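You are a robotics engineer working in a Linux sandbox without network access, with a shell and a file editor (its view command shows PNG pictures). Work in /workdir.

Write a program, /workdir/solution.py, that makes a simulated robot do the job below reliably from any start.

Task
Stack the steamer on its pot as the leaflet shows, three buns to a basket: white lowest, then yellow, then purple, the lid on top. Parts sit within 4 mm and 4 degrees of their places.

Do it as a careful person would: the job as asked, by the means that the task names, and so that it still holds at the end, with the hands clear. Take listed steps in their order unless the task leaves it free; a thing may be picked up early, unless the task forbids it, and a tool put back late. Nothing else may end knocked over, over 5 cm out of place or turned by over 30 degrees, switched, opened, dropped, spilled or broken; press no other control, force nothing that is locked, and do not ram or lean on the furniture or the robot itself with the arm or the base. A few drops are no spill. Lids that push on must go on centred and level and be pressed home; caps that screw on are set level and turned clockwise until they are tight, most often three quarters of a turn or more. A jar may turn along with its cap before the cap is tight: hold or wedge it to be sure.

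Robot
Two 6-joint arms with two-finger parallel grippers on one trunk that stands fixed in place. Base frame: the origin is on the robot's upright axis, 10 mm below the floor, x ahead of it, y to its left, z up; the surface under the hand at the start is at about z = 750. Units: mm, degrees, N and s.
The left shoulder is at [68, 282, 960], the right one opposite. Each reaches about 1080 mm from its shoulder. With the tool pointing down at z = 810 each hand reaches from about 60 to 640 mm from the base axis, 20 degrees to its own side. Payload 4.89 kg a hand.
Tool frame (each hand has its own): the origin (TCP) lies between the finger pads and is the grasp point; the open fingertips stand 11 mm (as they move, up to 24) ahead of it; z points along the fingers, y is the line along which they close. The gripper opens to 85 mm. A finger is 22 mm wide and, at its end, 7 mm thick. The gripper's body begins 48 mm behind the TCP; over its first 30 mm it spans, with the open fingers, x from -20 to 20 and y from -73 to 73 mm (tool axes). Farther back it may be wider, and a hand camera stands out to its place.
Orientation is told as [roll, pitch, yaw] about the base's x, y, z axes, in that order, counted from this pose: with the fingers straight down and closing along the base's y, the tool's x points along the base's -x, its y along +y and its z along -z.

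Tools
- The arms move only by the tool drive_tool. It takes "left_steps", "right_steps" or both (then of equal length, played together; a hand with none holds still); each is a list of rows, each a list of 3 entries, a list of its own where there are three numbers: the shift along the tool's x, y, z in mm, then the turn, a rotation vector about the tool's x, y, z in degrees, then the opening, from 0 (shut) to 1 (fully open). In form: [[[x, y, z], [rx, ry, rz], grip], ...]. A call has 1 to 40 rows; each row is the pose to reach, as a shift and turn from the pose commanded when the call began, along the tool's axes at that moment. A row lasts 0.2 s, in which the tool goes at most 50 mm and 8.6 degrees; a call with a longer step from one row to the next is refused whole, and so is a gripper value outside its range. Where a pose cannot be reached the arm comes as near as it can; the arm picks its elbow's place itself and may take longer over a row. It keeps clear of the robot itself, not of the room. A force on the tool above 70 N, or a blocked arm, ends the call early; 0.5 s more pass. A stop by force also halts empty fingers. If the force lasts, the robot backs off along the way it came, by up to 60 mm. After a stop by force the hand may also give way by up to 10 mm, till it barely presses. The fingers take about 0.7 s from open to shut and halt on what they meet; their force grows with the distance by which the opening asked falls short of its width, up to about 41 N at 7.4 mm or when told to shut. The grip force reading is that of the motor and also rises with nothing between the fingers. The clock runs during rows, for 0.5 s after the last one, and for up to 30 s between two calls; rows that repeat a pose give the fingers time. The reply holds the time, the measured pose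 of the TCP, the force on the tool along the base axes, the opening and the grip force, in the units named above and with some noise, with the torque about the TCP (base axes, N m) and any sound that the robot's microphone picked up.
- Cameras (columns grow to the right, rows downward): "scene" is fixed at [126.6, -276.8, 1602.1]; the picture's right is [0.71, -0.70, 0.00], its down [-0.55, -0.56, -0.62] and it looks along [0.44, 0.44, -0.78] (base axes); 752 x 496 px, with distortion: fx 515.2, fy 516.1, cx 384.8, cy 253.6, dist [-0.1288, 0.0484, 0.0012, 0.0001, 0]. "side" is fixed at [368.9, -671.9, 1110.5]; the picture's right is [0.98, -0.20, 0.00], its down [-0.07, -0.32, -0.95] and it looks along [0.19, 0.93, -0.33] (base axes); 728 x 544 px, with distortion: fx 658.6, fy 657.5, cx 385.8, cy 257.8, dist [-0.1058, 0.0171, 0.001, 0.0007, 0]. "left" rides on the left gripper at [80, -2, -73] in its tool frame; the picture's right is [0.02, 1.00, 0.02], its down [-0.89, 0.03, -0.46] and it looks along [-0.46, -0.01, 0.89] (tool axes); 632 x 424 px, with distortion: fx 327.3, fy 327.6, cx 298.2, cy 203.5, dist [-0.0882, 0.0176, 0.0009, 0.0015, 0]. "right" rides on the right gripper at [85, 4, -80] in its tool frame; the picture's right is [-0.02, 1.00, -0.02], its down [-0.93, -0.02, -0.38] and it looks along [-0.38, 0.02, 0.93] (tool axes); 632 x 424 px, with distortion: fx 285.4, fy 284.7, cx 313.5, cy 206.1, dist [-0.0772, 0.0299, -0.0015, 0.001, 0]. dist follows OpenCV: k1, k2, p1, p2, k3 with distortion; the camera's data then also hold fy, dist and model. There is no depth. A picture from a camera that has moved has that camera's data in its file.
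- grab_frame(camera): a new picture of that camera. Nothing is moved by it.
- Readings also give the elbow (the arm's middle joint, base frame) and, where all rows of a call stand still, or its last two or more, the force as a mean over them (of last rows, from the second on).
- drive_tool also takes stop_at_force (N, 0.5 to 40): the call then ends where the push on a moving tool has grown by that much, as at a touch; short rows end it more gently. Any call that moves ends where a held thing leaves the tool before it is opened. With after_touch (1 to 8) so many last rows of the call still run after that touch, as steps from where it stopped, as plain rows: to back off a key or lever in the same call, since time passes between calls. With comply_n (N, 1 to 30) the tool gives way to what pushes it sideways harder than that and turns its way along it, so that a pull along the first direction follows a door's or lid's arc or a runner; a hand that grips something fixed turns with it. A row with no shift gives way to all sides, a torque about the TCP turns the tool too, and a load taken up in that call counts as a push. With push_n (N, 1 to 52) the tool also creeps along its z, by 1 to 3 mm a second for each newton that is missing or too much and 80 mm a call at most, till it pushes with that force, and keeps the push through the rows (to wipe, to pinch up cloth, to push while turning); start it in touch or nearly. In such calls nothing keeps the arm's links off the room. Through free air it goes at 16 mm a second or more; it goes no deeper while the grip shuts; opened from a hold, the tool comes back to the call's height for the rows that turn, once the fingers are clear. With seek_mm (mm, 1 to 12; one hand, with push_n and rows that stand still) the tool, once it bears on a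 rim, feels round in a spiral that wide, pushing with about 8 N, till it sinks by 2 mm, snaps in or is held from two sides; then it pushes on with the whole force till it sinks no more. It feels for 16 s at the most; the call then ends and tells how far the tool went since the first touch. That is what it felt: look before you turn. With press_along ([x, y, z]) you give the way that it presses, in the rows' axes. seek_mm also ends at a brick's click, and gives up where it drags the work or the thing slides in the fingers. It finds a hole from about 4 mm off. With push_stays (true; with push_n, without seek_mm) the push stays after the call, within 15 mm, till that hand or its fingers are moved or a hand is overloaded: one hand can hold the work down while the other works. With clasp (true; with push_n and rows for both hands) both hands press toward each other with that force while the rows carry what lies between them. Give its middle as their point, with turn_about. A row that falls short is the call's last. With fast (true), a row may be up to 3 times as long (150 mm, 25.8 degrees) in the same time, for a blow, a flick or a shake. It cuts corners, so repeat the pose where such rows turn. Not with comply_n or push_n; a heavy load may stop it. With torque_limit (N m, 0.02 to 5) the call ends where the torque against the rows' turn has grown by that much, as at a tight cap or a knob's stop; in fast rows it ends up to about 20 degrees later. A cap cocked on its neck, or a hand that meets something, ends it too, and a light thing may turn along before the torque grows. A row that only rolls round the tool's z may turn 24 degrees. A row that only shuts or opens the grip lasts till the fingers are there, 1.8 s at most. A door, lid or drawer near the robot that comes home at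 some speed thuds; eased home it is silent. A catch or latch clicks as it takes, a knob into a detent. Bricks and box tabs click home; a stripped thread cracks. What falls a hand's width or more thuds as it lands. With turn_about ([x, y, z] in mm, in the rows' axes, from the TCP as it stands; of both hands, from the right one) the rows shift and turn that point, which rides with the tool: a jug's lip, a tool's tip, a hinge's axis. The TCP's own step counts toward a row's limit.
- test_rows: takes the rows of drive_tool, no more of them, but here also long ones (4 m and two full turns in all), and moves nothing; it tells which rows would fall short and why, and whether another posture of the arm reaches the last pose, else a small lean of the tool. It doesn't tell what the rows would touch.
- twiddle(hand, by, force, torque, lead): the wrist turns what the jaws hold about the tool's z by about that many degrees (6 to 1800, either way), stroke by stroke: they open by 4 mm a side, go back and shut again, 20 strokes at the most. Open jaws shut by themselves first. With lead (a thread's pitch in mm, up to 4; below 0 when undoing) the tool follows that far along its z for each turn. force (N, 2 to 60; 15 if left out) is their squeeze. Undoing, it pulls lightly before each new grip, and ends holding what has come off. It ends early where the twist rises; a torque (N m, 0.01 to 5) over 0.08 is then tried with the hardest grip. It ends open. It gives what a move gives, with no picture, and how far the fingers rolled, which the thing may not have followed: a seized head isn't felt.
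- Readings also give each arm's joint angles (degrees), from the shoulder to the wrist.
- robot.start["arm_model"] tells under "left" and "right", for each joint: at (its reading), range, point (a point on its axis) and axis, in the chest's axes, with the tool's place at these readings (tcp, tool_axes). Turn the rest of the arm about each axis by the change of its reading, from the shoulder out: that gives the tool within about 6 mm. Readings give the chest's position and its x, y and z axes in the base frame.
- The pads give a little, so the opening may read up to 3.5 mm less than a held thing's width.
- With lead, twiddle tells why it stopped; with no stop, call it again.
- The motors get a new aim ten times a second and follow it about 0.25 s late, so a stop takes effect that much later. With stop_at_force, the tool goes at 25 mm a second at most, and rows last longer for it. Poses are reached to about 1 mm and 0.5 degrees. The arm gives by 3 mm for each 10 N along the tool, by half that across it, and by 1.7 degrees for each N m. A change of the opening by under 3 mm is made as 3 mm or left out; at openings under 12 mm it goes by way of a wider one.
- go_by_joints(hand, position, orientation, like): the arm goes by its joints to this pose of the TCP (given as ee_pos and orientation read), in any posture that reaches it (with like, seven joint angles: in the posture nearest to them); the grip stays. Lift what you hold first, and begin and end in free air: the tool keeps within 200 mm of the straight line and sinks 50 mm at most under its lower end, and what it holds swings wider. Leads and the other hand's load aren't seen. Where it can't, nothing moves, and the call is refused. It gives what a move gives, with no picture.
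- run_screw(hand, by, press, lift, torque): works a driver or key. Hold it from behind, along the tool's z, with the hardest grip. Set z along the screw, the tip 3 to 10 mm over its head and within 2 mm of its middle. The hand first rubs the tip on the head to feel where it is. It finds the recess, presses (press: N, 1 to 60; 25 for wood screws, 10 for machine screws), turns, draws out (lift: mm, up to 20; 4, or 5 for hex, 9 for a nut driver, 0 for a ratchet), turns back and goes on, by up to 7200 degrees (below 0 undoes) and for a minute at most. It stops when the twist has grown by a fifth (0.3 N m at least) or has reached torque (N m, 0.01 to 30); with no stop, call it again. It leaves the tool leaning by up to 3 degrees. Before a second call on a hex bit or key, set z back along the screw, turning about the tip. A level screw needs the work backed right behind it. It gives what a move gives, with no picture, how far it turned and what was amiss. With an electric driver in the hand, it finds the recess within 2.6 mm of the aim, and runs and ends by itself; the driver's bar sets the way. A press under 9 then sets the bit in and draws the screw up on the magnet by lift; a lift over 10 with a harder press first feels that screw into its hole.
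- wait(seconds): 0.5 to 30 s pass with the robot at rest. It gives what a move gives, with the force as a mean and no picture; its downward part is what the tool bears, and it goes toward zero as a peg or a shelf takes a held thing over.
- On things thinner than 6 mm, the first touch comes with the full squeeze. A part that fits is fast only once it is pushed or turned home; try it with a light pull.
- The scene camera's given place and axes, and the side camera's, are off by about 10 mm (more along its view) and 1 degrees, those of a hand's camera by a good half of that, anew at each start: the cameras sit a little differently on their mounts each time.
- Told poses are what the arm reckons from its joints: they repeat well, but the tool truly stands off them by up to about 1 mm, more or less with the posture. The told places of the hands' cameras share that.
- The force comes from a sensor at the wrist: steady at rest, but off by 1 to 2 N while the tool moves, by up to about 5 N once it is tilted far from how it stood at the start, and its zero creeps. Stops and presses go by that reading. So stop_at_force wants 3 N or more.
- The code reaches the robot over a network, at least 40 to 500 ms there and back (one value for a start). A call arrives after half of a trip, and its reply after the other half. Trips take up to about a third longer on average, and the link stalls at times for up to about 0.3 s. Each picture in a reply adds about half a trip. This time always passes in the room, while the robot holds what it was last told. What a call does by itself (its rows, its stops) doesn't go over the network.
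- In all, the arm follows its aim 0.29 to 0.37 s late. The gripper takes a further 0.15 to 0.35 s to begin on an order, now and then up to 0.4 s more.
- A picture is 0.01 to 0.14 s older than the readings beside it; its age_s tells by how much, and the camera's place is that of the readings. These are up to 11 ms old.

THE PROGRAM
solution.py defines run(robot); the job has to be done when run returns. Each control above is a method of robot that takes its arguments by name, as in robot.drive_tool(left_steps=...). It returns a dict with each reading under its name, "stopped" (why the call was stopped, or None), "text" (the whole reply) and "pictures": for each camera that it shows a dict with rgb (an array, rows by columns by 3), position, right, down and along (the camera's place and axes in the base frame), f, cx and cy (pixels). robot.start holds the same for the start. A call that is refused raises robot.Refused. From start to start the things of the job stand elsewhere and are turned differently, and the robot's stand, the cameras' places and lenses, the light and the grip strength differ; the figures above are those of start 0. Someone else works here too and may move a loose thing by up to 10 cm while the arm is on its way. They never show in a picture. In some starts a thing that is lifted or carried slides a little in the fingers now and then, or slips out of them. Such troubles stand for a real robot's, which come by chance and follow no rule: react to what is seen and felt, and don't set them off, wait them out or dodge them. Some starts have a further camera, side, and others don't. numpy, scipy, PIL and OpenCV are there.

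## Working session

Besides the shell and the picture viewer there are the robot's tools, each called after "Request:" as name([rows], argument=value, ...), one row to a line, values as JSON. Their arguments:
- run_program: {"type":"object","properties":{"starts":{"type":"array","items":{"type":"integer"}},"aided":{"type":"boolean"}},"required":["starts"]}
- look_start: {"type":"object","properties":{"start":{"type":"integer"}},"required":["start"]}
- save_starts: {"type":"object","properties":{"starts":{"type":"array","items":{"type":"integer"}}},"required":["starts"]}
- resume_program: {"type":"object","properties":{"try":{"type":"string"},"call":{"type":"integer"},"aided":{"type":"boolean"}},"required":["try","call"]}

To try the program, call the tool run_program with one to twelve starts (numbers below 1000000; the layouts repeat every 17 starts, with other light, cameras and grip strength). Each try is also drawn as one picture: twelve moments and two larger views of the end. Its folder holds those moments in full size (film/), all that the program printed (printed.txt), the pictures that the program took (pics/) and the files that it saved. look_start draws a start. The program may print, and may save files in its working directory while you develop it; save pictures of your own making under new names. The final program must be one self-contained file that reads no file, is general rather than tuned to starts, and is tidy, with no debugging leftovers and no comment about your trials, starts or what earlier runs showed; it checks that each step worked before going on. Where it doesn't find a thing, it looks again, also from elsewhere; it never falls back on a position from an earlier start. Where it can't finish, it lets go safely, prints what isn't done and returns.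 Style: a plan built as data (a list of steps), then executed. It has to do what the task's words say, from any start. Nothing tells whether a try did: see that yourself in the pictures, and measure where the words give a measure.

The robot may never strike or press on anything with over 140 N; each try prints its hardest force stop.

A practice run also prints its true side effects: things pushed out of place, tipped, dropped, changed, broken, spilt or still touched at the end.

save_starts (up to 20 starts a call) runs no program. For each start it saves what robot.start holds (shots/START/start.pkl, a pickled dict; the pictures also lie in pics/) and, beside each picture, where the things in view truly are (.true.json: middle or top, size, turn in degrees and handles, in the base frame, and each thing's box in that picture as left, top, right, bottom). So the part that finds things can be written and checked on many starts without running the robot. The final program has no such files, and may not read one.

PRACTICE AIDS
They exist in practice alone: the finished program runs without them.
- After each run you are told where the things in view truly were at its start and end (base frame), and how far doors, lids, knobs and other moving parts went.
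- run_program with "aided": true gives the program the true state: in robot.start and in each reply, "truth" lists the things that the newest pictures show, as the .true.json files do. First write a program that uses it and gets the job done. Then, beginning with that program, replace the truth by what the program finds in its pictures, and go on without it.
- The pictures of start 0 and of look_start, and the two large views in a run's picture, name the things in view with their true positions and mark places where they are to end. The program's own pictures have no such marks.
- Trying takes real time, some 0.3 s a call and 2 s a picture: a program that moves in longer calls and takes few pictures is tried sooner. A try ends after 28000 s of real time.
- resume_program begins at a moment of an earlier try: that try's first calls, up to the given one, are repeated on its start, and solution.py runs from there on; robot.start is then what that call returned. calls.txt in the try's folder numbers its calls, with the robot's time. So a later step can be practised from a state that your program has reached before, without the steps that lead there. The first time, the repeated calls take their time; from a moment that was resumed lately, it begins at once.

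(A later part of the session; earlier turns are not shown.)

View /workdir/v/scene0.png

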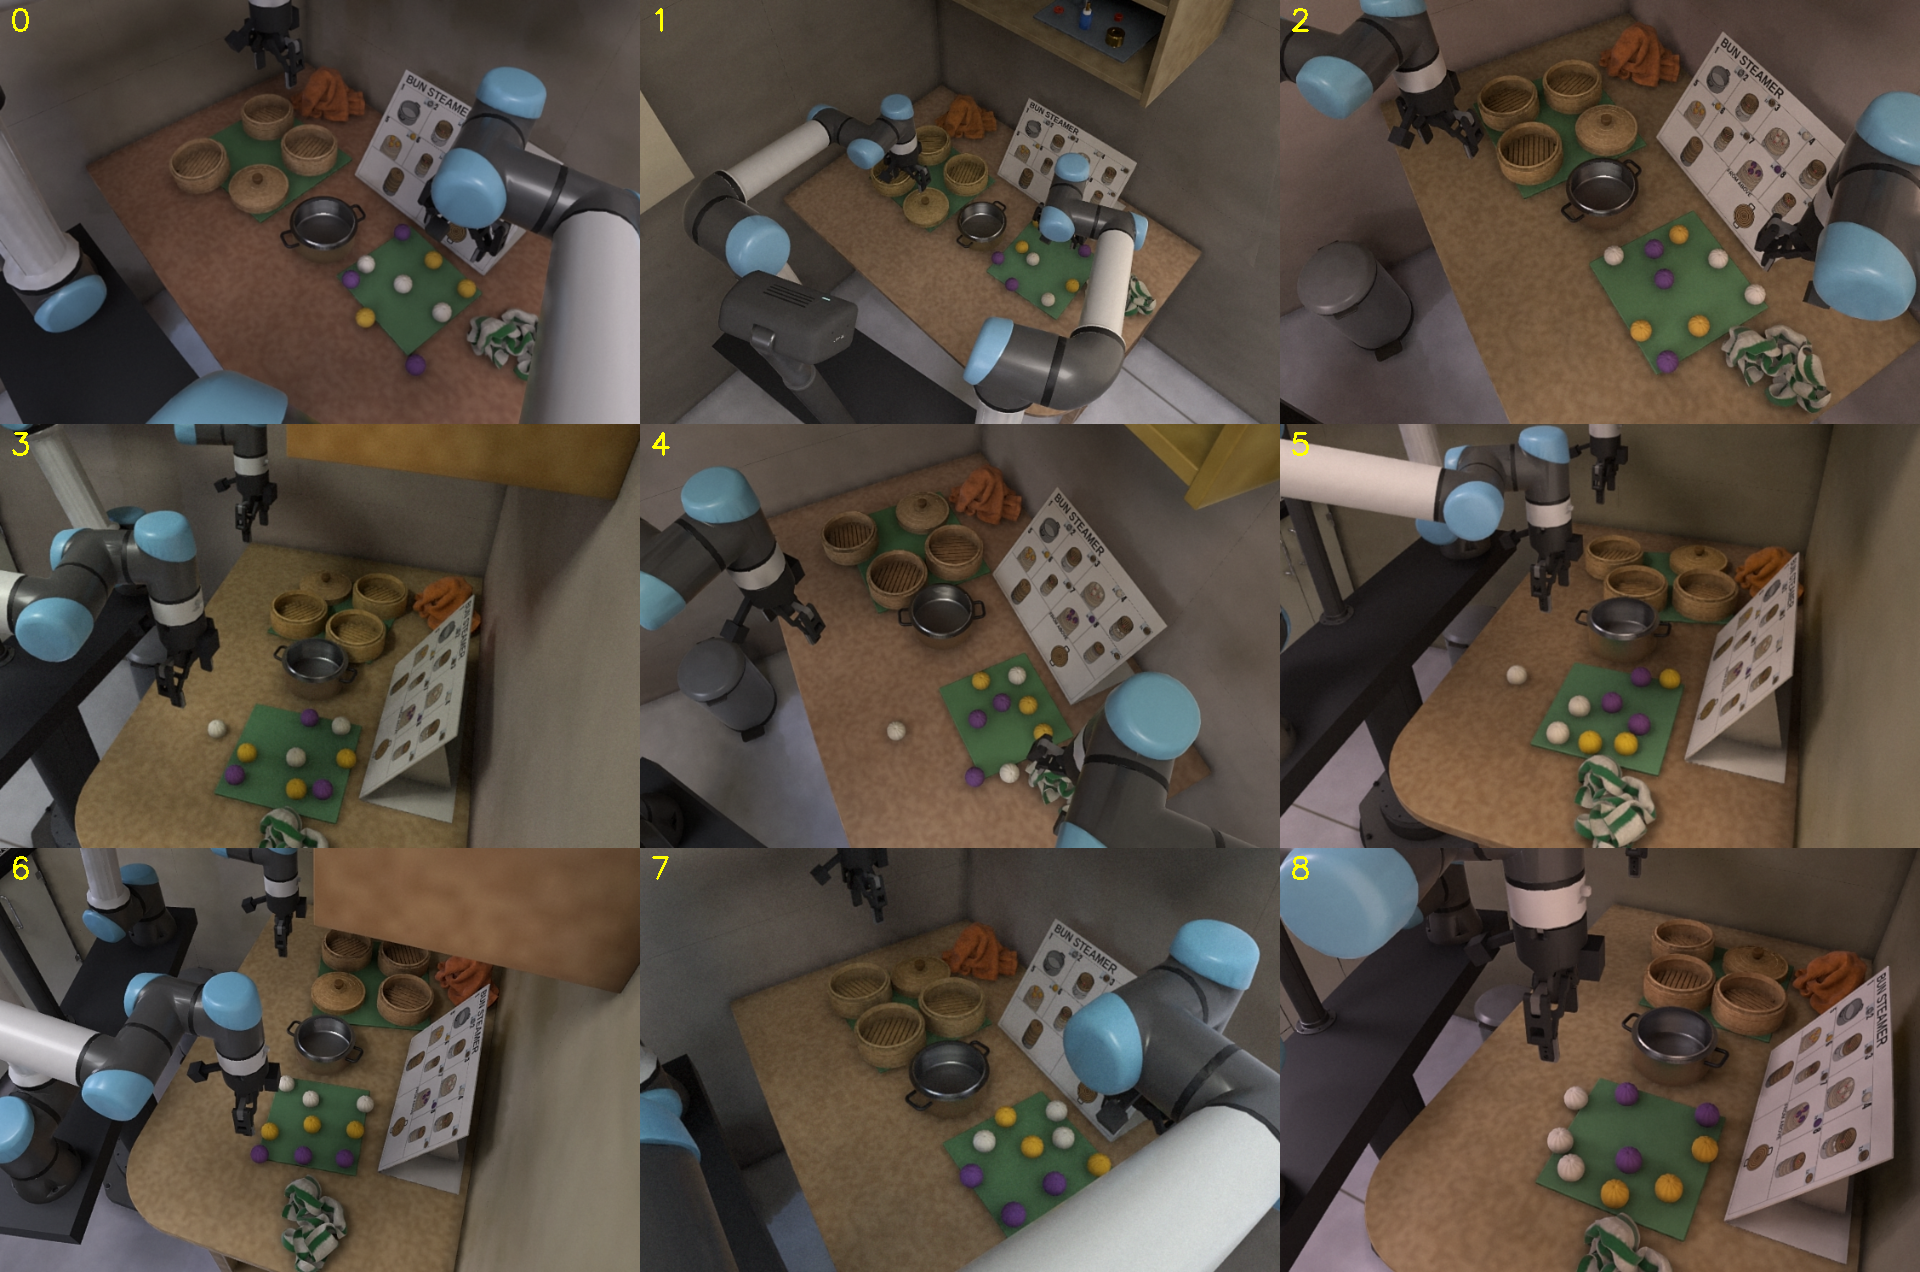

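View /workdir/v/scene1.png

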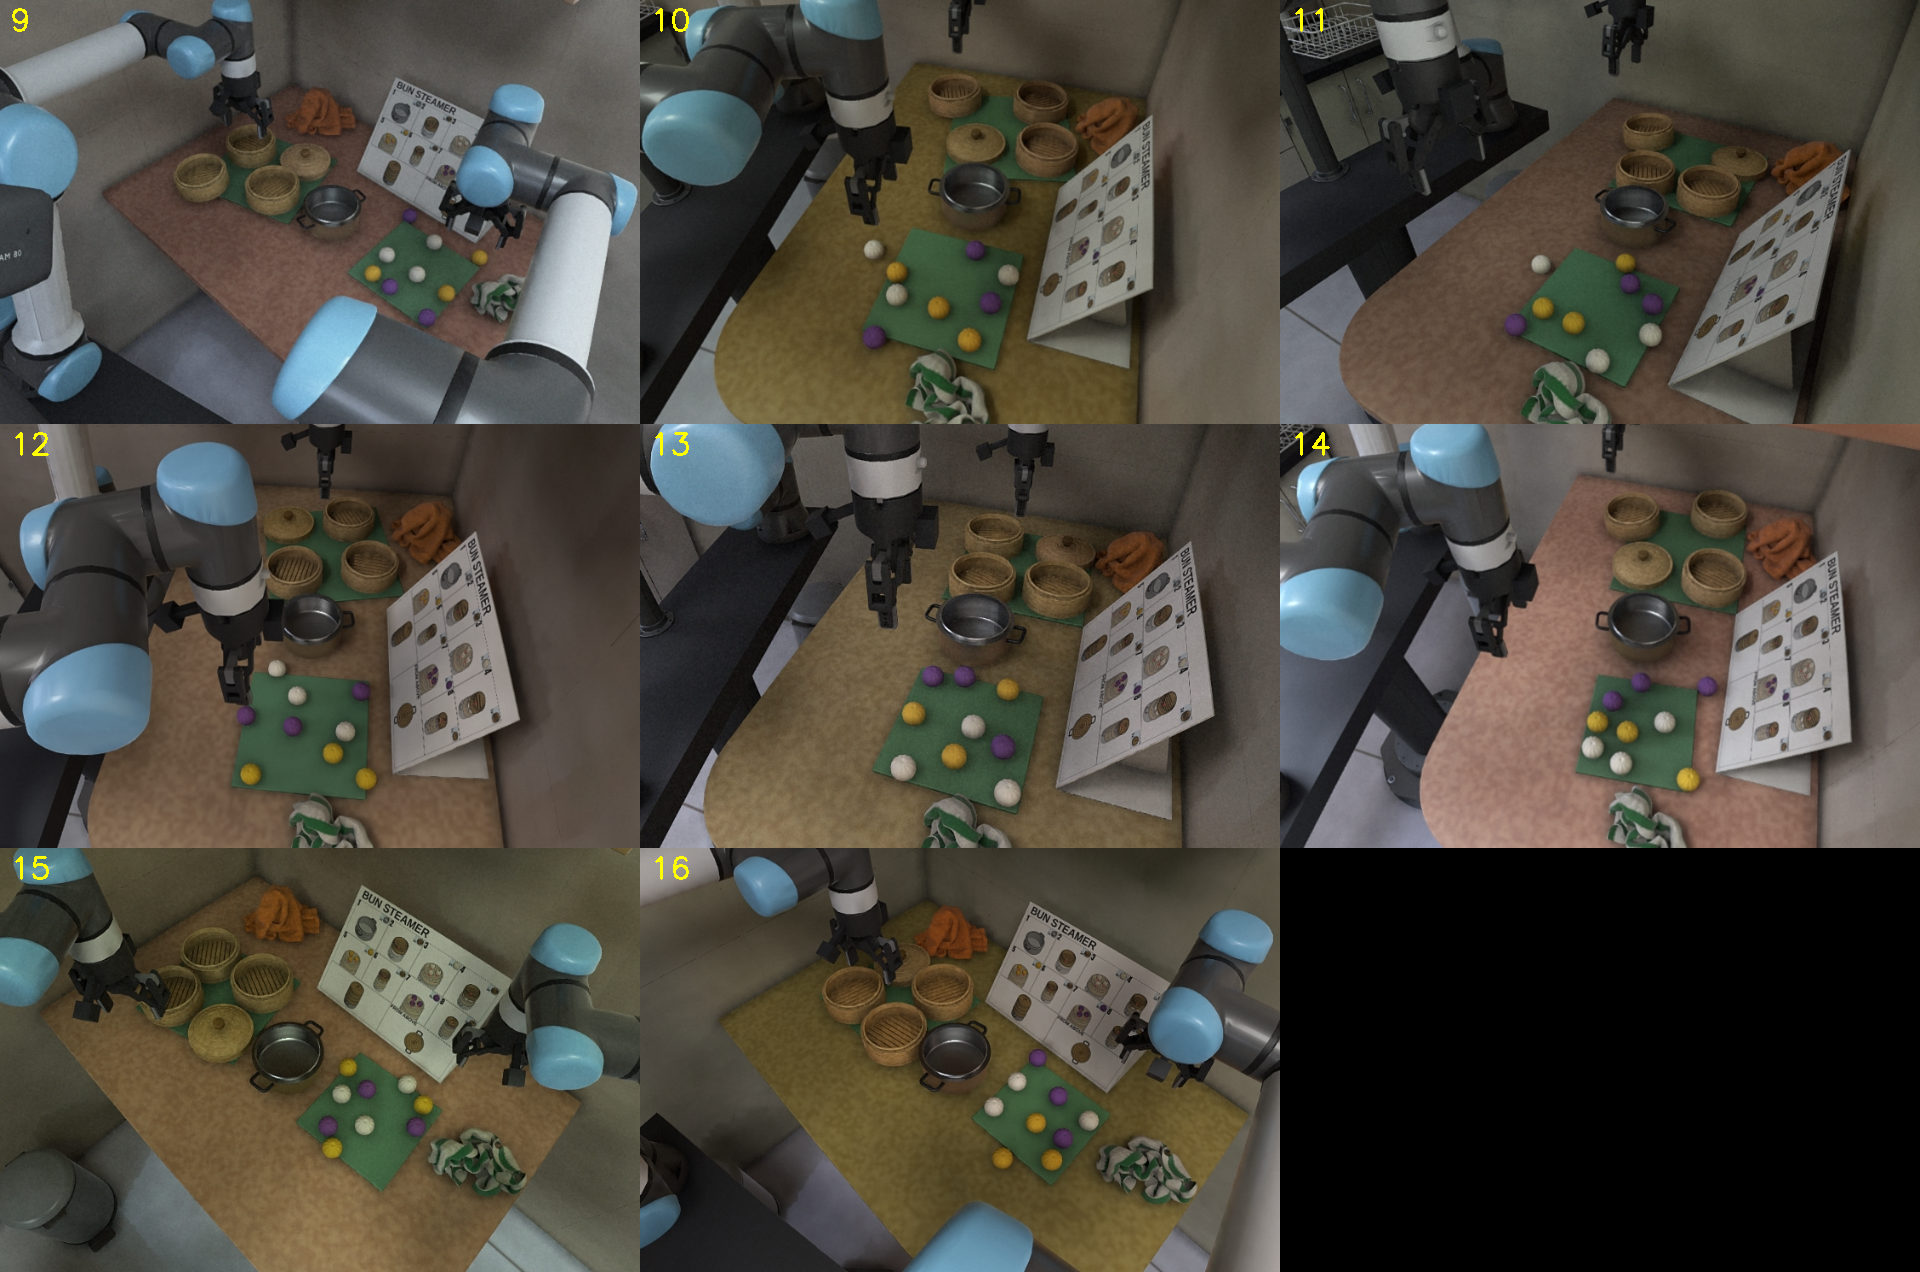

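```bash
cd /workdir; cat > truth.py <<'E'
import json,glob
def truth(s):
    out={}
    for f in sorted(glob.glob(f'/workdir/shots/{s}/pics/*.true.json')):
        for t in json.load(open(f))['things']:
            out[(t['name'],tuple(t.get('centre',t.get('top',[]))))]=t
    return list(out.values())
E
python3 -c "
from truth import truth
for s in range(17):
    T=truth(s)
    print('--',s, len([t for t in T if 'frozen' in t['name']]), [(t['name'],t.get('centre')) for t in T if 'frozen' not in t['name'] and 'steamer' not in t['name']])
    for t in sorted(T,key=lambda t:t['name']):
        if 'steamer' in t['name']: print('  ',t['name'][-6:],*[int(x) for x in t['centre']],'|',*[int(x) for x in t['size']],'|',int(t['yaw']),t['tilt'],t['foot_top_z'])
    B=[t for t in T if 'frozen' in t['name']]
    print('  buns',B[0]['size'],' '.join('%s(%d,%d,%d%s)'%(t['name'][7],*t['centre'],' t%d'%t['tilt'] if t['tilt'] else '') for t in B))
"
```

```text
-- 0 9 [('green bun board', [619.0, -78.0, 754.0]), ('tea towel', [664.0, -332.0, 774.0])]
   basket 743 553 787 | 151 151 57 | 101 0 [758.0, 815.0]
   basket 485 524 786 | 151 151 57 | -159 6 [748.0, 824.0]
   basket 734 367 787 | 151 151 57 | 15 0 [758.0, 815.0]
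   er lid 554 364 785 | 151 151 53 | -143 0 [758.0, 811.0]
   er pot 571 146 787 | 155 211 74 | -108 0 [750.0, 824.0]
  buns [40.0, 40.0, 30.0] w(602,-69,772) w(609,-171,772) w(582,22,772) y(485,-64,768 t14) y(701,-79,772) y(695,-176,772) p(483,-202,765) p(529,18,772) p(711,20,772)
-- 1 9 [('green bun board', [672.0, -90.0, 741.0]), ('tea towel', [704.0, -337.0, 762.0])]
   basket 823 314 774 | 155 155 58 | 15 0 [745.0, 803.0]
   basket 682 525 774 | 155 155 58 | -13 0 [745.0, 803.0]
   basket 865 503 774 | 155 155 58 | 125 0 [745.0, 803.0]
   er lid 641 353 772 | 155 155 54 | -156 0 [745.0, 799.0]
   er pot 668 146 775 | 159 216 75 | -96 0 [737.0, 813.0]
  buns [41.0, 41.0, 31.0] w(566,-158,761) w(663,-49,761) w(799,-90,761) y(648,-198,761) y(683,2,761) y(798,5,761) p(550,-41,761) p(606,44,761) p(780,-173,761)
-- 2 9 [('tea towel', [586.0, -391.0, 764.0]), ('green bun board', [678.0, -162.0, 743.0])]
   basket 1104 265 777 | 154 154 58 | 166 0 [748.0, 806.0]
   basket 989 394 777 | 154 154 58 | -32 0 [748.0, 806.0]
   basket 860 264 777 | 154 154 58 | 26 0 [748.0, 806.0]
   er lid 1007 129 775 | 154 154 54 | 133 0 [748.0, 802.0]
   er pot 811 58 777 | 158 215 75 | -115 0 [739.0, 814.0]
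  buns [41.0, 41.0, 31.0] w(688,-18,762) w(711,-315,762) w(762,-224,762) y(606,-228,762) y(556,-127,762) y(787,-129,762) p(518,-194,762) p(676,-134,762) p(733,-92,762)
-- 3 9 [('green bun board', [707.0, 43.0, 736.0]), ('tea towel', [803.0, -186.0, 756.0])]
   basket 541 488 770 | 160 160 60 | 56 0 [740.0, 800.0]
   basket 717 459 770 | 160 160 60 | -9 0 [740.0, 800.0]
   basket 730 656 770 | 160 160 60 | 55 0 [740.0, 800.0]
   er lid 558 660 768 | 160 160 56 | -17 0 [740.0, 796.0]
   er pot 664 294 771 | 164 223 78 | -95 0 [732.0, 810.0]
  buns [42.0, 42.0, 32.0] w(518,50,748) w(781,158,756) w(719,38,756) y(750,-36,756) y(821,76,756) y(615,9,756) p(801,-17,756) p(705,155,756) p(617,-52,756)
-- 4 9 [('tea towel', [589.0, -310.0, 773.0]), ('green bun board', [681.0, -102.0, 753.0])]
   basket 865 309 788 | 161 161 60 | 15 0 [757.0, 818.0]
   basket 924 510 788 | 161 161 60 | -139 0 [757.0, 818.0]
   basket 1020 222 788 | 161 161 60 | -56 0 [757.0, 818.0]
   er lid 1124 387 786 | 161 161 56 | -111 0 [757.0, 814.0]
   er pot 818 145 788 | 165 224 78 | -144 0 [749.0, 827.0]
  buns [43.0, 43.0, 32.0] w(517,95,765) w(555,-174,769 t18) w(773,-88,773) y(717,-143,773) y(719,-18,773) y(673,-201,773) p(511,-109,769 t18) p(693,-86,773) p(630,-55,773)
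-- 5 9 [('green bun board', [668.0, -55.0, 738.0]), ('green basket board', [677.0, 485.0, 738.0])]
   basket 606 372 774 | 173 173 65 | 13 0 [741.0, 806.0]
   basket 498 530 774 | 173 173 65 | 80 0 [741.0, 806.0]
   basket 789 411 774 | 173 173 65 | -8 0 [741.0, 806.0]
   er lid 739 609 772 | 173 173 60 | -134 0 [741.0, 802.0]
   er pot 622 191 776 | 177 241 84 | -88 0 [734.0, 818.0]
  buns [46.0, 46.0, 35.0] w(428,-12,751) w(602,-71,760) w(586,-155,760) y(766,69,760) y(655,-158,760) y(724,-141,760) p(735,-83,760) p(664,-40,760) p(703,56,760)
-- 6 9 [('tea towel', [669.0, -462.0, 771.0]), ('green bun board', [652.0, -203.0, 750.0])]
   basket 870 394 785 | 160 160 60 | 101 0 [755.0, 815.0]
   basket 690 415 785 | 160 160 60 | 38 0 [755.0, 815.0]
   basket 872 213 785 | 160 160 60 | -21 0 [755.0, 815.0]
   er lid 676 234 783 | 160 160 56 | 125 0 [755.0, 811.0]
   er pot 654 19 785 | 164 223 78 | -114 0 [746.0, 824.0]
  buns [42.0, 42.0, 32.0] w(565,-102,771) w(772,-144,771) w(634,-143,771) y(645,-216,771) y(751,-220,771) y(544,-245,771) p(529,-307,771) p(730,-299,771) p(632,-301,771)
-- 7 9 [('tea towel', [694.0, -368.0, 768.0]), ('green bun board', [654.0, -131.0, 748.0])]
   basket 602 323 784 | 171 171 64 | -139 0 [752.0, 816.0]
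   basket 621 522 784 | 171 171 64 | -80 0 [752.0, 816.0]
   basket 781 315 784 | 171 171 64 | -25 0 [752.0, 816.0]
   er lid 797 492 782 | 171 171 60 | -95 0 [752.0, 812.0]
   er pot 632 117 786 | 176 239 83 | -78 0 [744.0, 827.0]
  buns [45.0, 45.0, 34.0] w(603,-46,768) w(774,-80,768) w(738,-138,768) y(677,-25,768) y(672,-115,768) y(749,-228,768) p(548,-202,768) p(535,-92,768) p(651,-203,768)
-- 8 9 [('green bun board', [648.0, -152.0, 745.0]), ('tea towel', [664.0, -399.0, 766.0])]
   basket 682 314 780 | 169 169 63 | -100 0 [749.0, 812.0]
   basket 678 499 780 | 169 169 63 | -53 2 [745.0, 815.0]
   basket 847 269 780 | 169 169 63 | -35 0 [749.0, 812.0]
   er lid 872 455 778 | 169 169 59 | 121 0 [749.0, 808.0]
   er pot 687 87 782 | 173 235 82 | -113 0 [741.0, 823.0]
  buns [45.0, 45.0, 34.0] w(519,-67,762 t16) w(549,-219,766) w(517,-169,766) y(712,-228,766) y(766,-142,766) y(629,-253,766) p(640,-186,766) p(613,-42,766) p(766,-65,766)
-- 9 9 [('tea towel', [740.0, -430.0, 767.0]), ('green basket board', [854.0, 355.0, 747.0])]
   basket 908 448 780 | 154 154 58 | 87 0 [751.0, 809.0]
   basket 719 496 777 | 154 154 58 | 134 4 [743.0, 812.0]
   basket 774 284 780 | 154 154 58 | -14 0 [751.0, 809.0]
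   er lid 939 271 778 | 154 154 54 | 12 0 [751.0, 805.0]
   er pot 773 93 780 | 157 214 75 | -117 0 [743.0, 818.0]
  buns [41.0, 41.0, 31.0] w(725,-94,766) w(705,-185,766) w(827,-187,766) y(685,-270,766) y(653,-87,766) y(840,-309,758) p(598,-252,766) p(637,-140,766) p(890,-92,758)
-- 10 9 [('green bun board', [620.0, -117.0, 751.0]), ('green basket board', [696.0, 418.0, 751.0])]
   basket 773 541 785 | 162 162 61 | -148 0 [755.0, 816.0]
   basket 509 542 783 | 162 162 61 | 105 4 [744.0, 822.0]
   basket 799 329 785 | 162 162 61 | -15 0 [755.0, 816.0]
   er lid 607 336 783 | 162 162 57 | -122 0 [755.0, 812.0]
   er pot 636 125 786 | 166 226 79 | -90 0 [746.0, 826.0]
  buns [43.0, 43.0, 32.0] w(438,-48,763) w(740,-68,771) w(522,-154,771) y(507,-101,771) y(682,-223,771) y(612,-167,771) p(662,-17,771) p(503,-249,768 t20) p(711,-139,771)
-- 11 9 [('green basket board', [630.0, 578.0, 735.0]), ('tea towel', [759.0, -179.0, 756.0])]
   basket 550 458 767 | 148 148 56 | 118 0 [739.0, 794.0]
   basket 450 660 766 | 148 148 56 | 105 5 [730.0, 801.0]
   basket 712 479 767 | 148 148 56 | 136 0 [739.0, 794.0]
   er lid 727 662 765 | 148 148 52 | -104 0 [739.0, 791.0]
   er pot 611 294 767 | 152 207 72 | -96 0 [731.0, 803.0]
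  buns [39.0, 39.0, 30.0] w(516,81,746) w(741,-49,755) w(790,45,755) y(663,-7,755) y(664,171,755) y(596,-11,755) p(578,-67,755) p(701,127,755) p(761,106,755)
-- 12 9 [('green basket board', [639.0, 493.0, 735.0]), ('green bun board', [610.0, -46.0, 735.0])]
   basket 692 606 766 | 150 150 56 | 116 0 [738.0, 794.0]
   basket 551 381 766 | 150 150 56 | -100 0 [738.0, 794.0]
   basket 749 414 766 | 150 150 56 | -10 0 [738.0, 794.0]
   er lid 516 589 764 | 150 150 52 | -78 0 [738.0, 791.0]
   er pot 607 204 767 | 153 209 73 | -82 0 [731.0, 804.0]
  buns [40.0, 40.0, 30.0] w(538,95,751 t25) w(589,27,753) w(694,-49,753) y(670,-97,753) y(513,-149,753) y(736,-145,753) p(486,-26,753) p(586,-44,753) p(726,46,753)
-- 13 9 [('green basket board', [726.0, 385.0, 743.0]), ('green bun board', [619.0, -144.0, 743.0])]
   basket 620 283 777 | 162 162 61 | 148 0 [747.0, 808.0]
   basket 639 488 777 | 162 162 61 | 10 0 [747.0, 808.0]
   basket 801 274 777 | 162 162 61 | -30 0 [747.0, 808.0]
   er lid 836 462 775 | 162 162 57 | -100 0 [747.0, 804.0]
   er pot 616 98 779 | 166 226 79 | -105 0 [739.0, 818.0]
  buns [43.0, 43.0, 32.0] w(636,-141,763) w(702,-263,763) w(526,-240,763) y(523,-126,763) y(695,-45,763) y(609,-207,763) p(608,-23,763) p(545,-31,763) p(691,-177,763)
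-- 14 9 [('green basket board', [802.0, 458.0, 740.0]), ('green bun board', [759.0, -89.0, 740.0])]
   basket 636 562 775 | 165 165 62 | 25 5 [733.0, 816.0]
   basket 894 627 775 | 165 165 62 | 23 0 [744.0, 806.0]
   basket 888 356 775 | 165 165 62 | -25 0 [744.0, 806.0]
   er lid 694 380 773 | 165 165 58 | -114 0 [744.0, 802.0]
   er pot 727 154 776 | 169 230 80 | -83 0 [736.0, 817.0]
  buns [44.0, 44.0, 33.0] w(733,-174,761) w(808,-70,761) w(670,-152,761) y(669,-95,761) y(734,-106,761) y(869,-182,761) p(745,15,761) p(692,-41,761) p(894,37,753)
-- 15 9 [('tea towel', [585.0, -381.0, 766.0]), ('green bun board', [661.0, -136.0, 746.0])]
   basket 902 419 781 | 165 165 62 | 1 0 [750.0, 812.0]
   basket 1060 354 781 | 165 165 62 | 10 0 [750.0, 812.0]
   basket 984 190 781 | 165 165 62 | -149 0 [750.0, 812.0]
   er lid 821 262 779 | 165 165 58 | -113 0 [750.0, 808.0]
   er pot 762 76 782 | 169 231 81 | -119 0 [741.0, 822.0]
  buns [44.0, 44.0, 33.0] w(632,-124,766) w(700,-63,766) w(751,-215,766) y(567,-59,766) y(773,-68,766) y(703,-255,766) p(722,-120,766) p(616,-43,766) p(646,-241,766)
-- 16 9 [('tea towel', [673.0, -443.0, 768.0]), ('green bun board', [672.0, -186.0, 748.0])]
   basket 660 241 784 | 171 171 64 | 87 0 [752.0, 816.0]
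   basket 707 423 784 | 171 171 64 | -22 0 [752.0, 816.0]
   basket 849 221 784 | 171 171 64 | -33 0 [752.0, 816.0]
   er lid 889 398 782 | 171 171 60 | -103 0 [752.0, 811.0]
   er pot 676 65 785 | 175 238 83 | -91 0 [744.0, 827.0]
  buns [45.0, 45.0, 34.0] w(625,-81,769) w(714,-285,769) w(716,-93,769) y(529,-161,761) y(582,-255,769) y(642,-184,769) p(734,-196,769) p(641,-254,769) p(807,-103,769)
```

```bash
cd /workdir; cat > base0.py <<'E'
import numpy as np, cv2, pickle, math
from scipy.spatial.transform import Rotation as Rot
R0=np.diag([-1.,1.,-1.])
def rpy(r,p,y): return Rot.from_euler('xyz',[r,p,y],degrees=True).as_matrix()@R0
class Bot:
    def __init__(s,robot):
        s.r=robot; s.last=robot.start; s.grip={h:min(1,robot.start[h+'_opening']/85) for h in('left','right')}
        s.cmd={h:s.pose(h) for h in ('left','right')}
        s.shots=[]
        s.mount={}
        for h in('left','right'):
            c=robot.start['pictures'].get(h) or robot.grab_frame(camera=h)['pictures'][h]
            p,R=s.pose(h)
            s.mount[h]=(R.T@(c['position']-p),R.T@np.array([c['right'],c['down'],c['along']]).T)
    def pose(s,h): return np.array(s.last[h+'_ee_pos'],float),rpy(*s.last[h+'_orientation'])
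    def move(s,h,p=None,R=None,g=None,step=40,turn=8,hold=0,**kw):
        p0,Ra=s.cmd[h]
        p=p0 if p is None else np.array(p,float); R=Ra if R is None else R
        if g is not None: s.grip[h]=g/85
        d=Ra.T@(p-p0); w=Rot.from_matrix(Ra.T@R).as_rotvec(degrees=True)
        n=max(1,math.ceil(np.linalg.norm(d)/step),math.ceil(np.linalg.norm(w)/turn))
        rows=[[list(d*k/n),list(w*k/n),s.grip[h]] for k in range(1,n+1)]
        rows+=rows[-1:]*hold
        s.last=s.r.drive_tool(**{h+'_steps':rows},**kw)
        s.cmd[h]=(p,R) if not s.last['stopped'] else s.pose(h)
        L=s.last
        print(h,'t',L['time_s'],'to',np.round(p,1),'err',np.round(s.pose(h)[0]-p,1),'ori',L[h+'_orientation'],'F',L[h+'_force'],'T',L[h+'_torque'],'op',L[h+'_opening'],L[h+'_finger_force'],L['stopped'],list(L['pictures']))
        return L
    def shot(s,c,tag=''):
        r=s.r.grab_frame(camera=c)
        s.shots.append(dict(cam=c,tag=tag,pic=r['pictures'][c],truth=r.get('truth'),read={k:v for k,v in s.last.items() if k not in('pictures','truth')}))
        return r
    def view(s,h,target,dist,R,tag=''):
        t,M=s.mount[h]
        p=np.array(target)-R@M[:,2]*dist-R@t
        s.move(h,p,R); return s.shot(h,tag)
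    def save(s): pickle.dump(s.shots,open('shots.pkl','wb'))
E
cat base0.py > solution.py; cat >> solution.py <<'E'
def run(robot):
    b=Bot(robot)
    r=b.view('right',[850,-60,860],330,rpy(0,-25,0))
    print(b.last['text']); print(r['text']); print(r.keys())
    b.view('right',[850,-100,860],230,rpy(0,-25,0))
    b.view('right',[850,50,860],230,rpy(0,-25,0))
    b.view('right',[571,146,800],260,rpy(0,22,0))
    b.view('right',[571,146,800],240,rpy(0,-30,80))
    b.move('right',[500,-200,1050],rpy(0,0,0))
    b.view('left',[734,367,790],250,rpy(0,27,0))
    b.view('left',[554,364,790],230,rpy(0,0,0))
    b.view('left',[554,364,790],230,rpy(0,-40,0))
    b.view('left',[650,420,790],450,rpy(0,20,0))
    print(robot.test_rows(left_steps=[[[-500,0,100],[0,0,0],1]]))
    b.save()
E
```

```text
(no output)
```

Request:
run_program(starts=[0], aided=true)

```text
start 0: the program ran to its end; ended at 24 s after 20 calls; force stops 0; side effects: none; picture: runs/002_start0/film.png
truly, at the start (base frame, mm): steamer pot middle [571.0, 146.0, 787.0], turned -108.0 degrees; bamboo steamer basket middle [743.0, 553.0, 787.0], turned 101.0 degrees; frozen white bun middle [602.0, -69.0, 772.0], turned -79.0 degrees; frozen white bun middle [609.0, -171.0, 772.0], turned -3.0 degrees; frozen white bun middle [582.0, 22.0, 772.0], turned 179.0 degrees; bamboo steamer basket middle [485.0, 524.0, 786.0], turned -159.0 degrees; frozen yellow bun middle [485.0, -64.0, 768.0], turned -52.0 degrees; frozen yellow bun middle [701.0, -79.0, 772.0], turned 97.0 degrees; frozen yellow bun middle [695.0, -176.0, 772.0], turned -27.0 degrees; bamboo steamer basket middle [734.0, 367.0, 787.0], turned 15.0 degrees; frozen purple bun middle [483.0, -202.0, 765.0],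 turned -72.0 degrees; frozen purple bun middle [529.0, 18.0, 772.0], turned 35.0 degrees; frozen purple bun middle [711.0, 20.0, 772.0], turned -91.0 degrees; bamboo steamer lid middle [554.0, 364.0, 785.0], turned -143.0 degrees; green bun board middle [619.0, -78.0, 754.0], turned -97.0 degrees; tea towel middle [664.0, -332.0, 774.0], its own corners [[639.0, -256.0, 751.0], [594.0, -329.0, 761.0], [715.0, -391.0, 773.0], [662.0, -386.0, 819.0]], 15% lying open
truly, at the end (base frame, mm): steamer pot middle [571.0, 146.0, 787.0], turned -108.0 degrees; bamboo steamer basket middle [743.0, 553.0, 787.0], turned 101.0 degrees; frozen white bun middle [602.0, -69.0, 772.0], turned -79.0 degrees; frozen white bun middle [609.0, -171.0, 772.0], turned -3.0 degrees; frozen white bun middle [582.0, 22.0, 772.0], turned 179.0 degrees; bamboo steamer basket middle [485.0, 524.0, 786.0], turned -159.0 degrees; frozen yellow bun middle [485.0, -64.0, 768.0], turned -52.0 degrees; frozen yellow bun middle [701.0, -79.0, 772.0], turned 97.0 degrees; frozen yellow bun middle [695.0, -176.0, 772.0], turned -27.0 degrees; bamboo steamer basket middle [734.0, 367.0, 787.0], turned 15.0 degrees; frozen purple bun middle [483.0, -202.0, 765.0], turned -72.0 degrees; frozen purple bun middle [529.0, 18.0, 772.0], turned 35.0 degrees; frozen purple bun middle [711.0, 20.0, 772.0], turned -91.0 degrees; bamboo steamer lid middle [554.0, 364.0, 785.0], turned -143.0 degrees; green bun board middle [619.0, -78.0, 754.0], turned -97.0 degrees; tea towel middle [664.0, -332.0, 774.0], its own corners [[639.0, -256.0, 751.0], [594.0, -329.0, 761.0], [715.0, -391.0, 773.0], [662.0, -386.0, 819.0]], 15% lying open
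787.0], 'size': [155.0, 211.0, 74.0], 'yaw': -108.0, 'tilt': 0, 'foot_top_z': [750.0, 824.0]}, {'name': 'bamboo steamer basket', 'centre': [743.0, 553.0, 787.0], 'size': [151.0, 151.0, 57.0], 'yaw': 101.0, 'tilt': 0, 'foot_top_z': [758.0, 815.0]}, {'name': 'frozen white bun', 'centre': [602.0, -69.0, 772.0], 'size': [40.0, 40.0, 30.0], 'yaw': -79.0, 'tilt': 0, 'foot_top_z': [757.0, 788.0]}, {'name': 'frozen white bun', 'centre': [609.0, -171.0, 772.0], 'size': [40.0, 40.0, 30.0], 'yaw': -3.0, 'tilt': 0, 'foot_top_z': [757.0, 788.0]}, {'name': 'frozen white bun', 'centre': [582.0, 22.0, 772.0], 'size': [40.0, 40.0, 30.0], 'yaw': 179.0, 'tilt': 0, 'foot_top_z': [757.0, 788.0]}, {'name': 'bamboo steamer basket', 'centre': [485.0, 524.0, 786.0], 'size': [151.0, 151.0, 57.0], 'yaw': -159.0, 'tilt': 6, 'foot_top_z': [748.0, 824.0]}, {'name': 'frozen yellow bun', 'centre': [485.0, -64.0, 768.0], 'size': [40.0, 40.0, 30.0], 'yaw': -52.0, 'tilt': 14, 'foot_top_z': [747.0, 790.0]}, {'name': 'frozen yellow bun', 'centre': [701.0, -79.0, 772.0], 'size': [40.0, 40.0, 30.0], 'yaw': 97.0, 'tilt': 0, 'foot_top_z': [757.0, 788.0]}, {'name': 'frozen yellow bun', 'centre': [695.0, -176.0, 772.0], 'size': [40.0, 40.0, 30.0], 'yaw': -27.0, 'tilt': 0, 'foot_top_z': [757.0, 788.0]}, {'name': 'bamboo steamer basket', 'centre': [734.0, 367.0, 787.0], 'size': [151.0, 151.0, 57.0], 'yaw': 15.0, 'tilt': 0, 'foot_top_z': [758.0, 815.0]}, {'name': 'frozen purple bun', 'centre': [483.0, -202.0, 765.0], 'size': [40.0, 40.0, 30.0], 'yaw': -72.0, 'tilt': 0, 'foot_top_z': [750.0, 780.0]}, {'name': 'frozen purple bun', 'centre': [529.0, 18.0, 772.0], 'size': [40.0, 40.0, 30.0], 'yaw': 35.0, 'tilt': 0, 'foot_top_z': [757.0, 788.0]}, {'name': 'frozen purple bun', 'centre': [711.0, 20.0, 772.0], 'size': [40.0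, 40.0, 30.0], 'yaw': -91.0, 'tilt': 0, 'foot_top_z': [757.0, 788.0]}, {'name': 'bamboo steamer lid', 'centre': [554.0, 364.0, 785.0], 'size': [151.0, 151.0, 53.0], 'yaw': -143.0, 'tilt': 0, 'foot_top_z': [758.0, 811.0]}, {'name': 'green bun board', 'centre': [619.0, -78.0, 754.0], 'size': [233.0, 233.0, 7.0], 'yaw': -97.0, 'tilt': 0, 'foot_top_z': [750.0, 757.0]}, {'name': 'tea towel', 'centre': [664.0, -332.0, 774.0], 'corners': [[593.0, -247.0, 770.0], [662.0, -437.0, 773.0], [743.0, -332.0, 768.0], [643.0, -231.0, 778.0]], 'top_z': 819.0, 'own_corners': [[639.0, -256.0, 751.0], [594.0, -329.0, 761.0], [715.0, -391.0, 773.0], [662.0, -386.0, 819.0]], 'lies_open': 0.15}], 'pictures': {}}
```

```bash
cd /workdir; ls runs/002_start0 runs/002_start0/pics; cut -c1-420 runs/002_start0/printed.txt; cat runs/002_start0/calls.txt | cut -c1-150 | head -5
cat > mont.py <<'E'
import sys,pickle,cv2,numpy as np
S=pickle.load(open(sys.argv[1]+'/shots.pkl','rb'))
idx=eval(sys.argv[2]); sc=float(sys.argv[3]); nc=int(sys.argv[4])
ims=[]
for i in idx:
    im=cv2.resize(S[i]['pic']['rgb'][...,::-1],(int(632*sc),int(424*sc)),interpolation=cv2.INTER_CUBIC if sc>1 else cv2.INTER_AREA)
    cv2.putText(im,f"{i} {S[i]['cam']} {S[i]['tag']}",(5,15),0,.5,(0,255,255),1); ims.append(im)
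while len(ims)%nc: ims.append(ims[0]*0)
cv2.imwrite('v/m.png',np.vstack([np.hstack(ims[i:i+nc]) for i in range(0,len(ims),nc)]))
E
python3 -c "
import pickle,cv2,numpy as np
S=pickle.load(open('runs/002_start0/shots.pkl','rb'))
cv2.imwrite('v/m.png',np.vstack([cv2.resize(S[i]['pic']['rgb'][::-1,::-1,::-1],None,fx=2,fy=2,interpolation=cv2.INTER_CUBIC) for i in (1,2)]))"
```

```text
runs/002_start0:
calls.txt
film
film.png
pics
printed.txt
shots.pkl
solution.py

runs/002_start0/pics:
000_left.json
000_left.png
000_right.json
000_right.png
000_scene.json
000_scene.png
000_side.json
000_side.png
002_right.json
002_right.png
004_right.json
004_right.png
006_right.json
006_right.png
009_right.json
009_right.png
012_right.json
012_right.png
016_left.json
016_left.png
018_left.json
018_left.png
020_left.json
020_left.png
023_left.json
023_left.png
right t 1.6 to [ 718.5  -69.6 1048. ] err [ 0.1  0.8 -0.1] ori [-0.2, -24.7, 0.0] F [0.4, -0.8, -0.9] T [0.1, -0.01, 0.08] op 85.1 0.0 None []
time_s: 1.6
left_ee_pos: [597.8, 318.4, 1108.0]
left_orientation: [0.1, 0.0, -0.1]
left_force: [-0.2, 0.1, 0.3]
left_torque: [0.0, -0.02, 0.0]
left_opening: 85.1
left_finger_force: 0.1
left_joint angles: [-3.4, 5.4, 0.0, 89.4, 94.8, 90.1, -3.5]
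left_elbow: [99.9, 415.1, 1382.9]
right_ee_pos: [718.6, -68.8, 1047.9]
right_orientation: [-0.2, -24.7, 0.0]
right_force: [0.4, -0.8, -0.9]
right_torque: [0.1, -0.01, 0.08]
right_opening: 85.1
right_finger_force: 0.0
right_joint angles: [20.5, 25.0, 0.0, 82.3, 130.5, 98.6, 18.8]
right_elbow: [226.1, -351.2, 1345.0]
right joints allow a turn about the tool's z of: [150.0, -190.0]
chest position: [-0.0, 0.2, 960.1]
chest axes: [[1.0, 0.0001, 0.0], [-0.0001, 1.0, -0.0001], [0.0, 0.0001, 1.0]]
taken
dict_keys(['stopped', 'text', 'taken', 'truth', 'pictures'])
right t 3.2 to [ 791.9 -108.   980.1] err [0.2 0.1 0.2] ori [-0.1, -24.8, 0.1] F [0.4, -0.7, -1.2] T [0.07, -0.02, 0.08] op 85.1 0.0 None []
right t 5.0 to [791.9  42.  980.1] err [0.1 0.4 0.2] ori [-0.3, -24.8, 0.0] F [0.4, -0.8, -1.2] T [0.11, -0.02, 0.09] op 85.1 0.1 None []
right t 7.2 to [619.1 137.5 954.4] err [-0.3  0.7  0.3] ori [-0.2, 21.7, 0.1] F [0.4, 0.6, 0.6] T [-0.06, 0.04, 0.01] op 85.1 0.0 None []
right t 10.6 to [565.8  69.5 920.7] err [-0.2 -0.1  0.6] ori [-0.1, -30.0, 80.0] F [-0.3, 1.1, -1.0] T [-0.03, -0.02, 0.02] op 85.1 0.0 None []
right t 13.8 to [ 500. -200. 1050.] err [0.2 0.1 0.1] ori [0.2, -0.2, -0.1] F [-0.1, 0.0, -0.1] T [-0.01, -0.01, -0.01] op 85.1 0.1 None []
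left t 16.0 to [769.4 370.7 939.2] err [-0.   0.4  0.4] ori [-0.1, 27.1, -0.1] F [0.1, 0.7, -0.8] T [-0.11, 0.06, 0.06] op 85.1 0.1 None []
left t 18.4 to [527.1 367.5 921.3] err [-0.1 -0.  -0.3] ori [0.1, -0.1, 0.0] F [0.4, 0.9, -0.2] T [-0.12, 0.07, 0.0] op 85.1 0.1 None []
left t 20.4 to [449.  367.5 873.2] err [8.1 0.3 5.9] ori [0.1, -35.3, -0.1] F [0.5, 0.8, 0.8] T [-0.09, 0.09, -0.08] op 85.1 0.1 None []
left t 23.3 to [ 641.   425.3 1140.7] err [ 28.7   0.  -10.2] ori [0.1, 24.3, 0.0] F [0.0, 0.8, -0.8] T [-0.11, 0.06, 0.08] op 85.1 0.1 None []
{'stopped': None, 'text': 'left hand would fall short: row 1 (row 1: joint 3 at its end (1 is at the shoulder); short by 337.0 mm and 0.0 degrees; no clear posture reaches the last pose from here)', 'left hand would fall short': 'row 1 (row 1: joint 3 at its end (1 is at the shoulder); short by 337.0 mm and 0.0 degrees; no clear posture reaches the last pose from here)', 'truth': [{'name': 'steamer pot', 'centre': [5
1 1.6 s drive_tool
2 1.8 s grab_frame
3 3.2 s drive_tool
4 3.3 s grab_frame
5 5.0 s drive_tool
```

View /workdir/v/m.png

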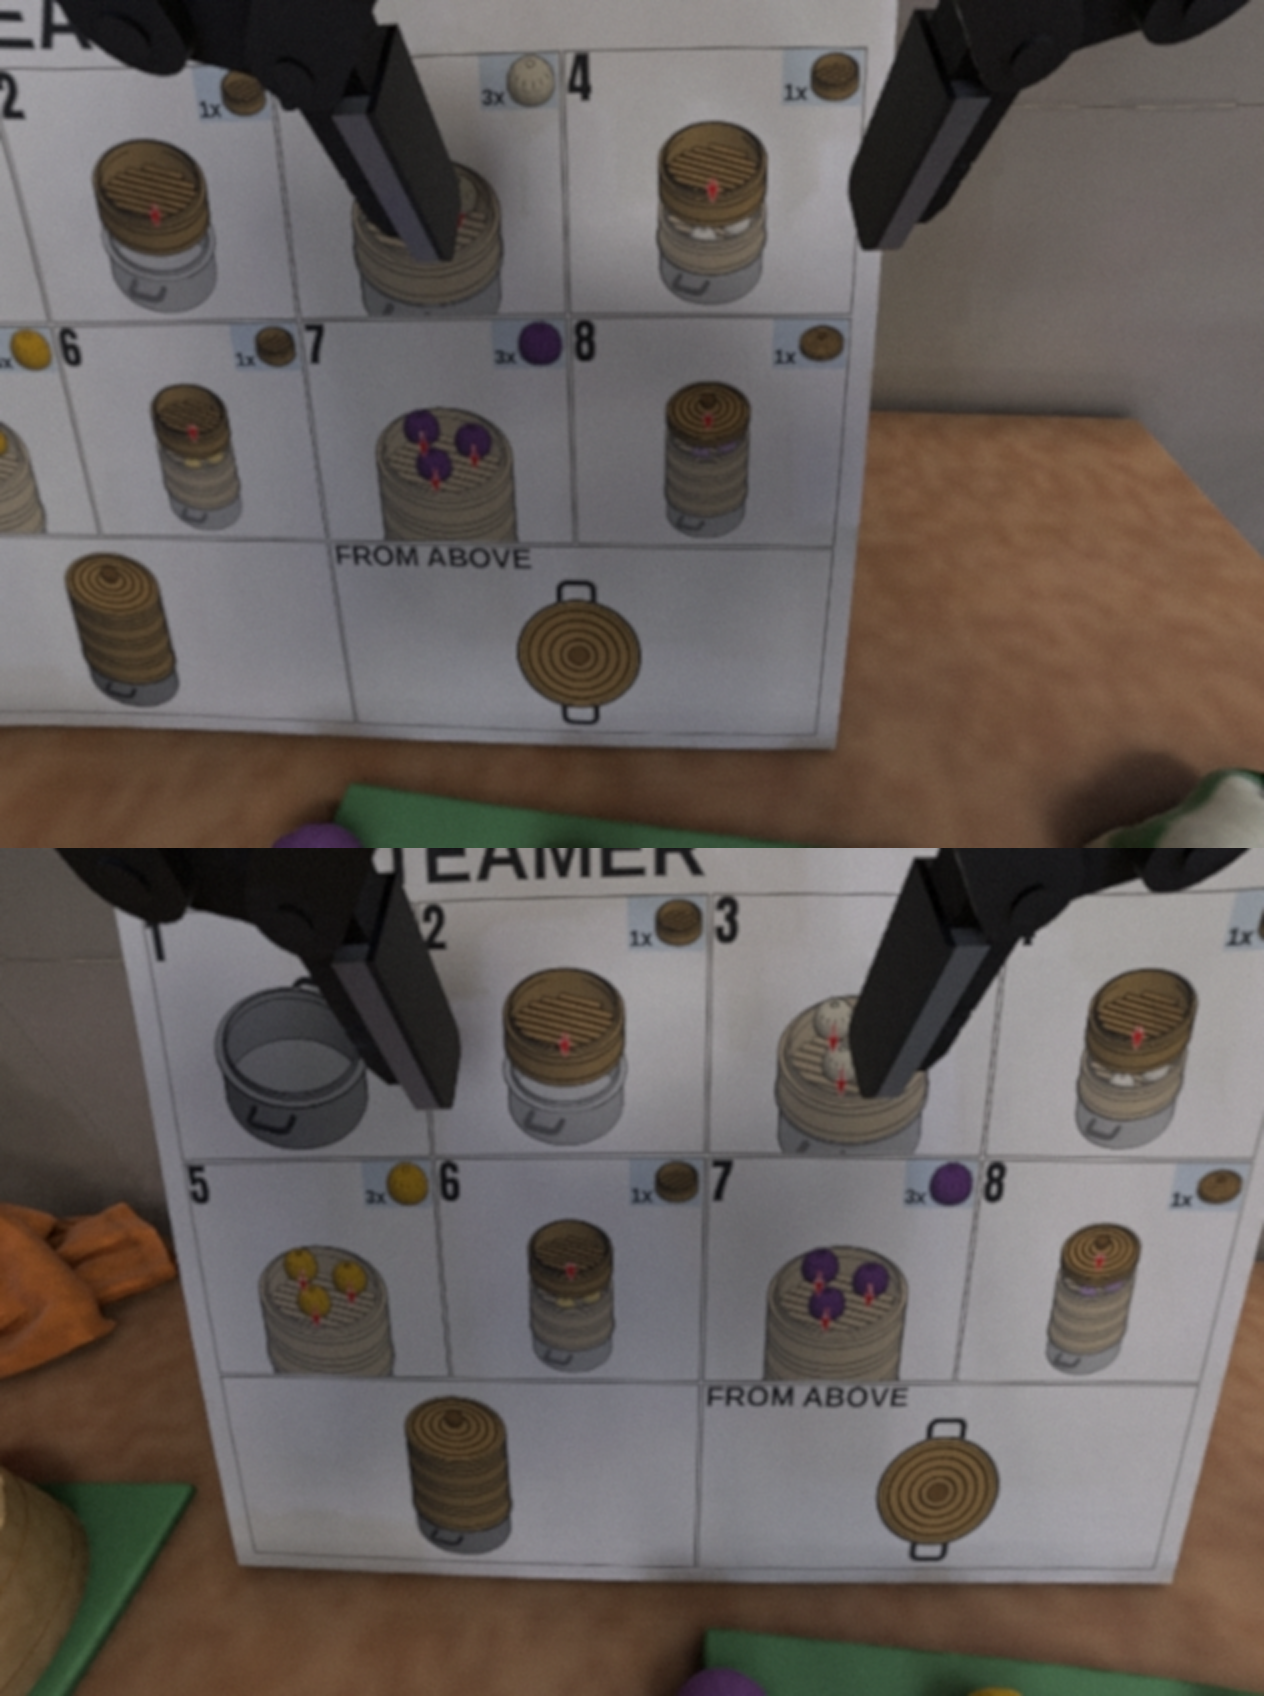

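```bash
cd /workdir; python3 mont.py runs/002_start0 "[3,4,5,6,7,8]" 1.4 2
```

```text
(no output)
```

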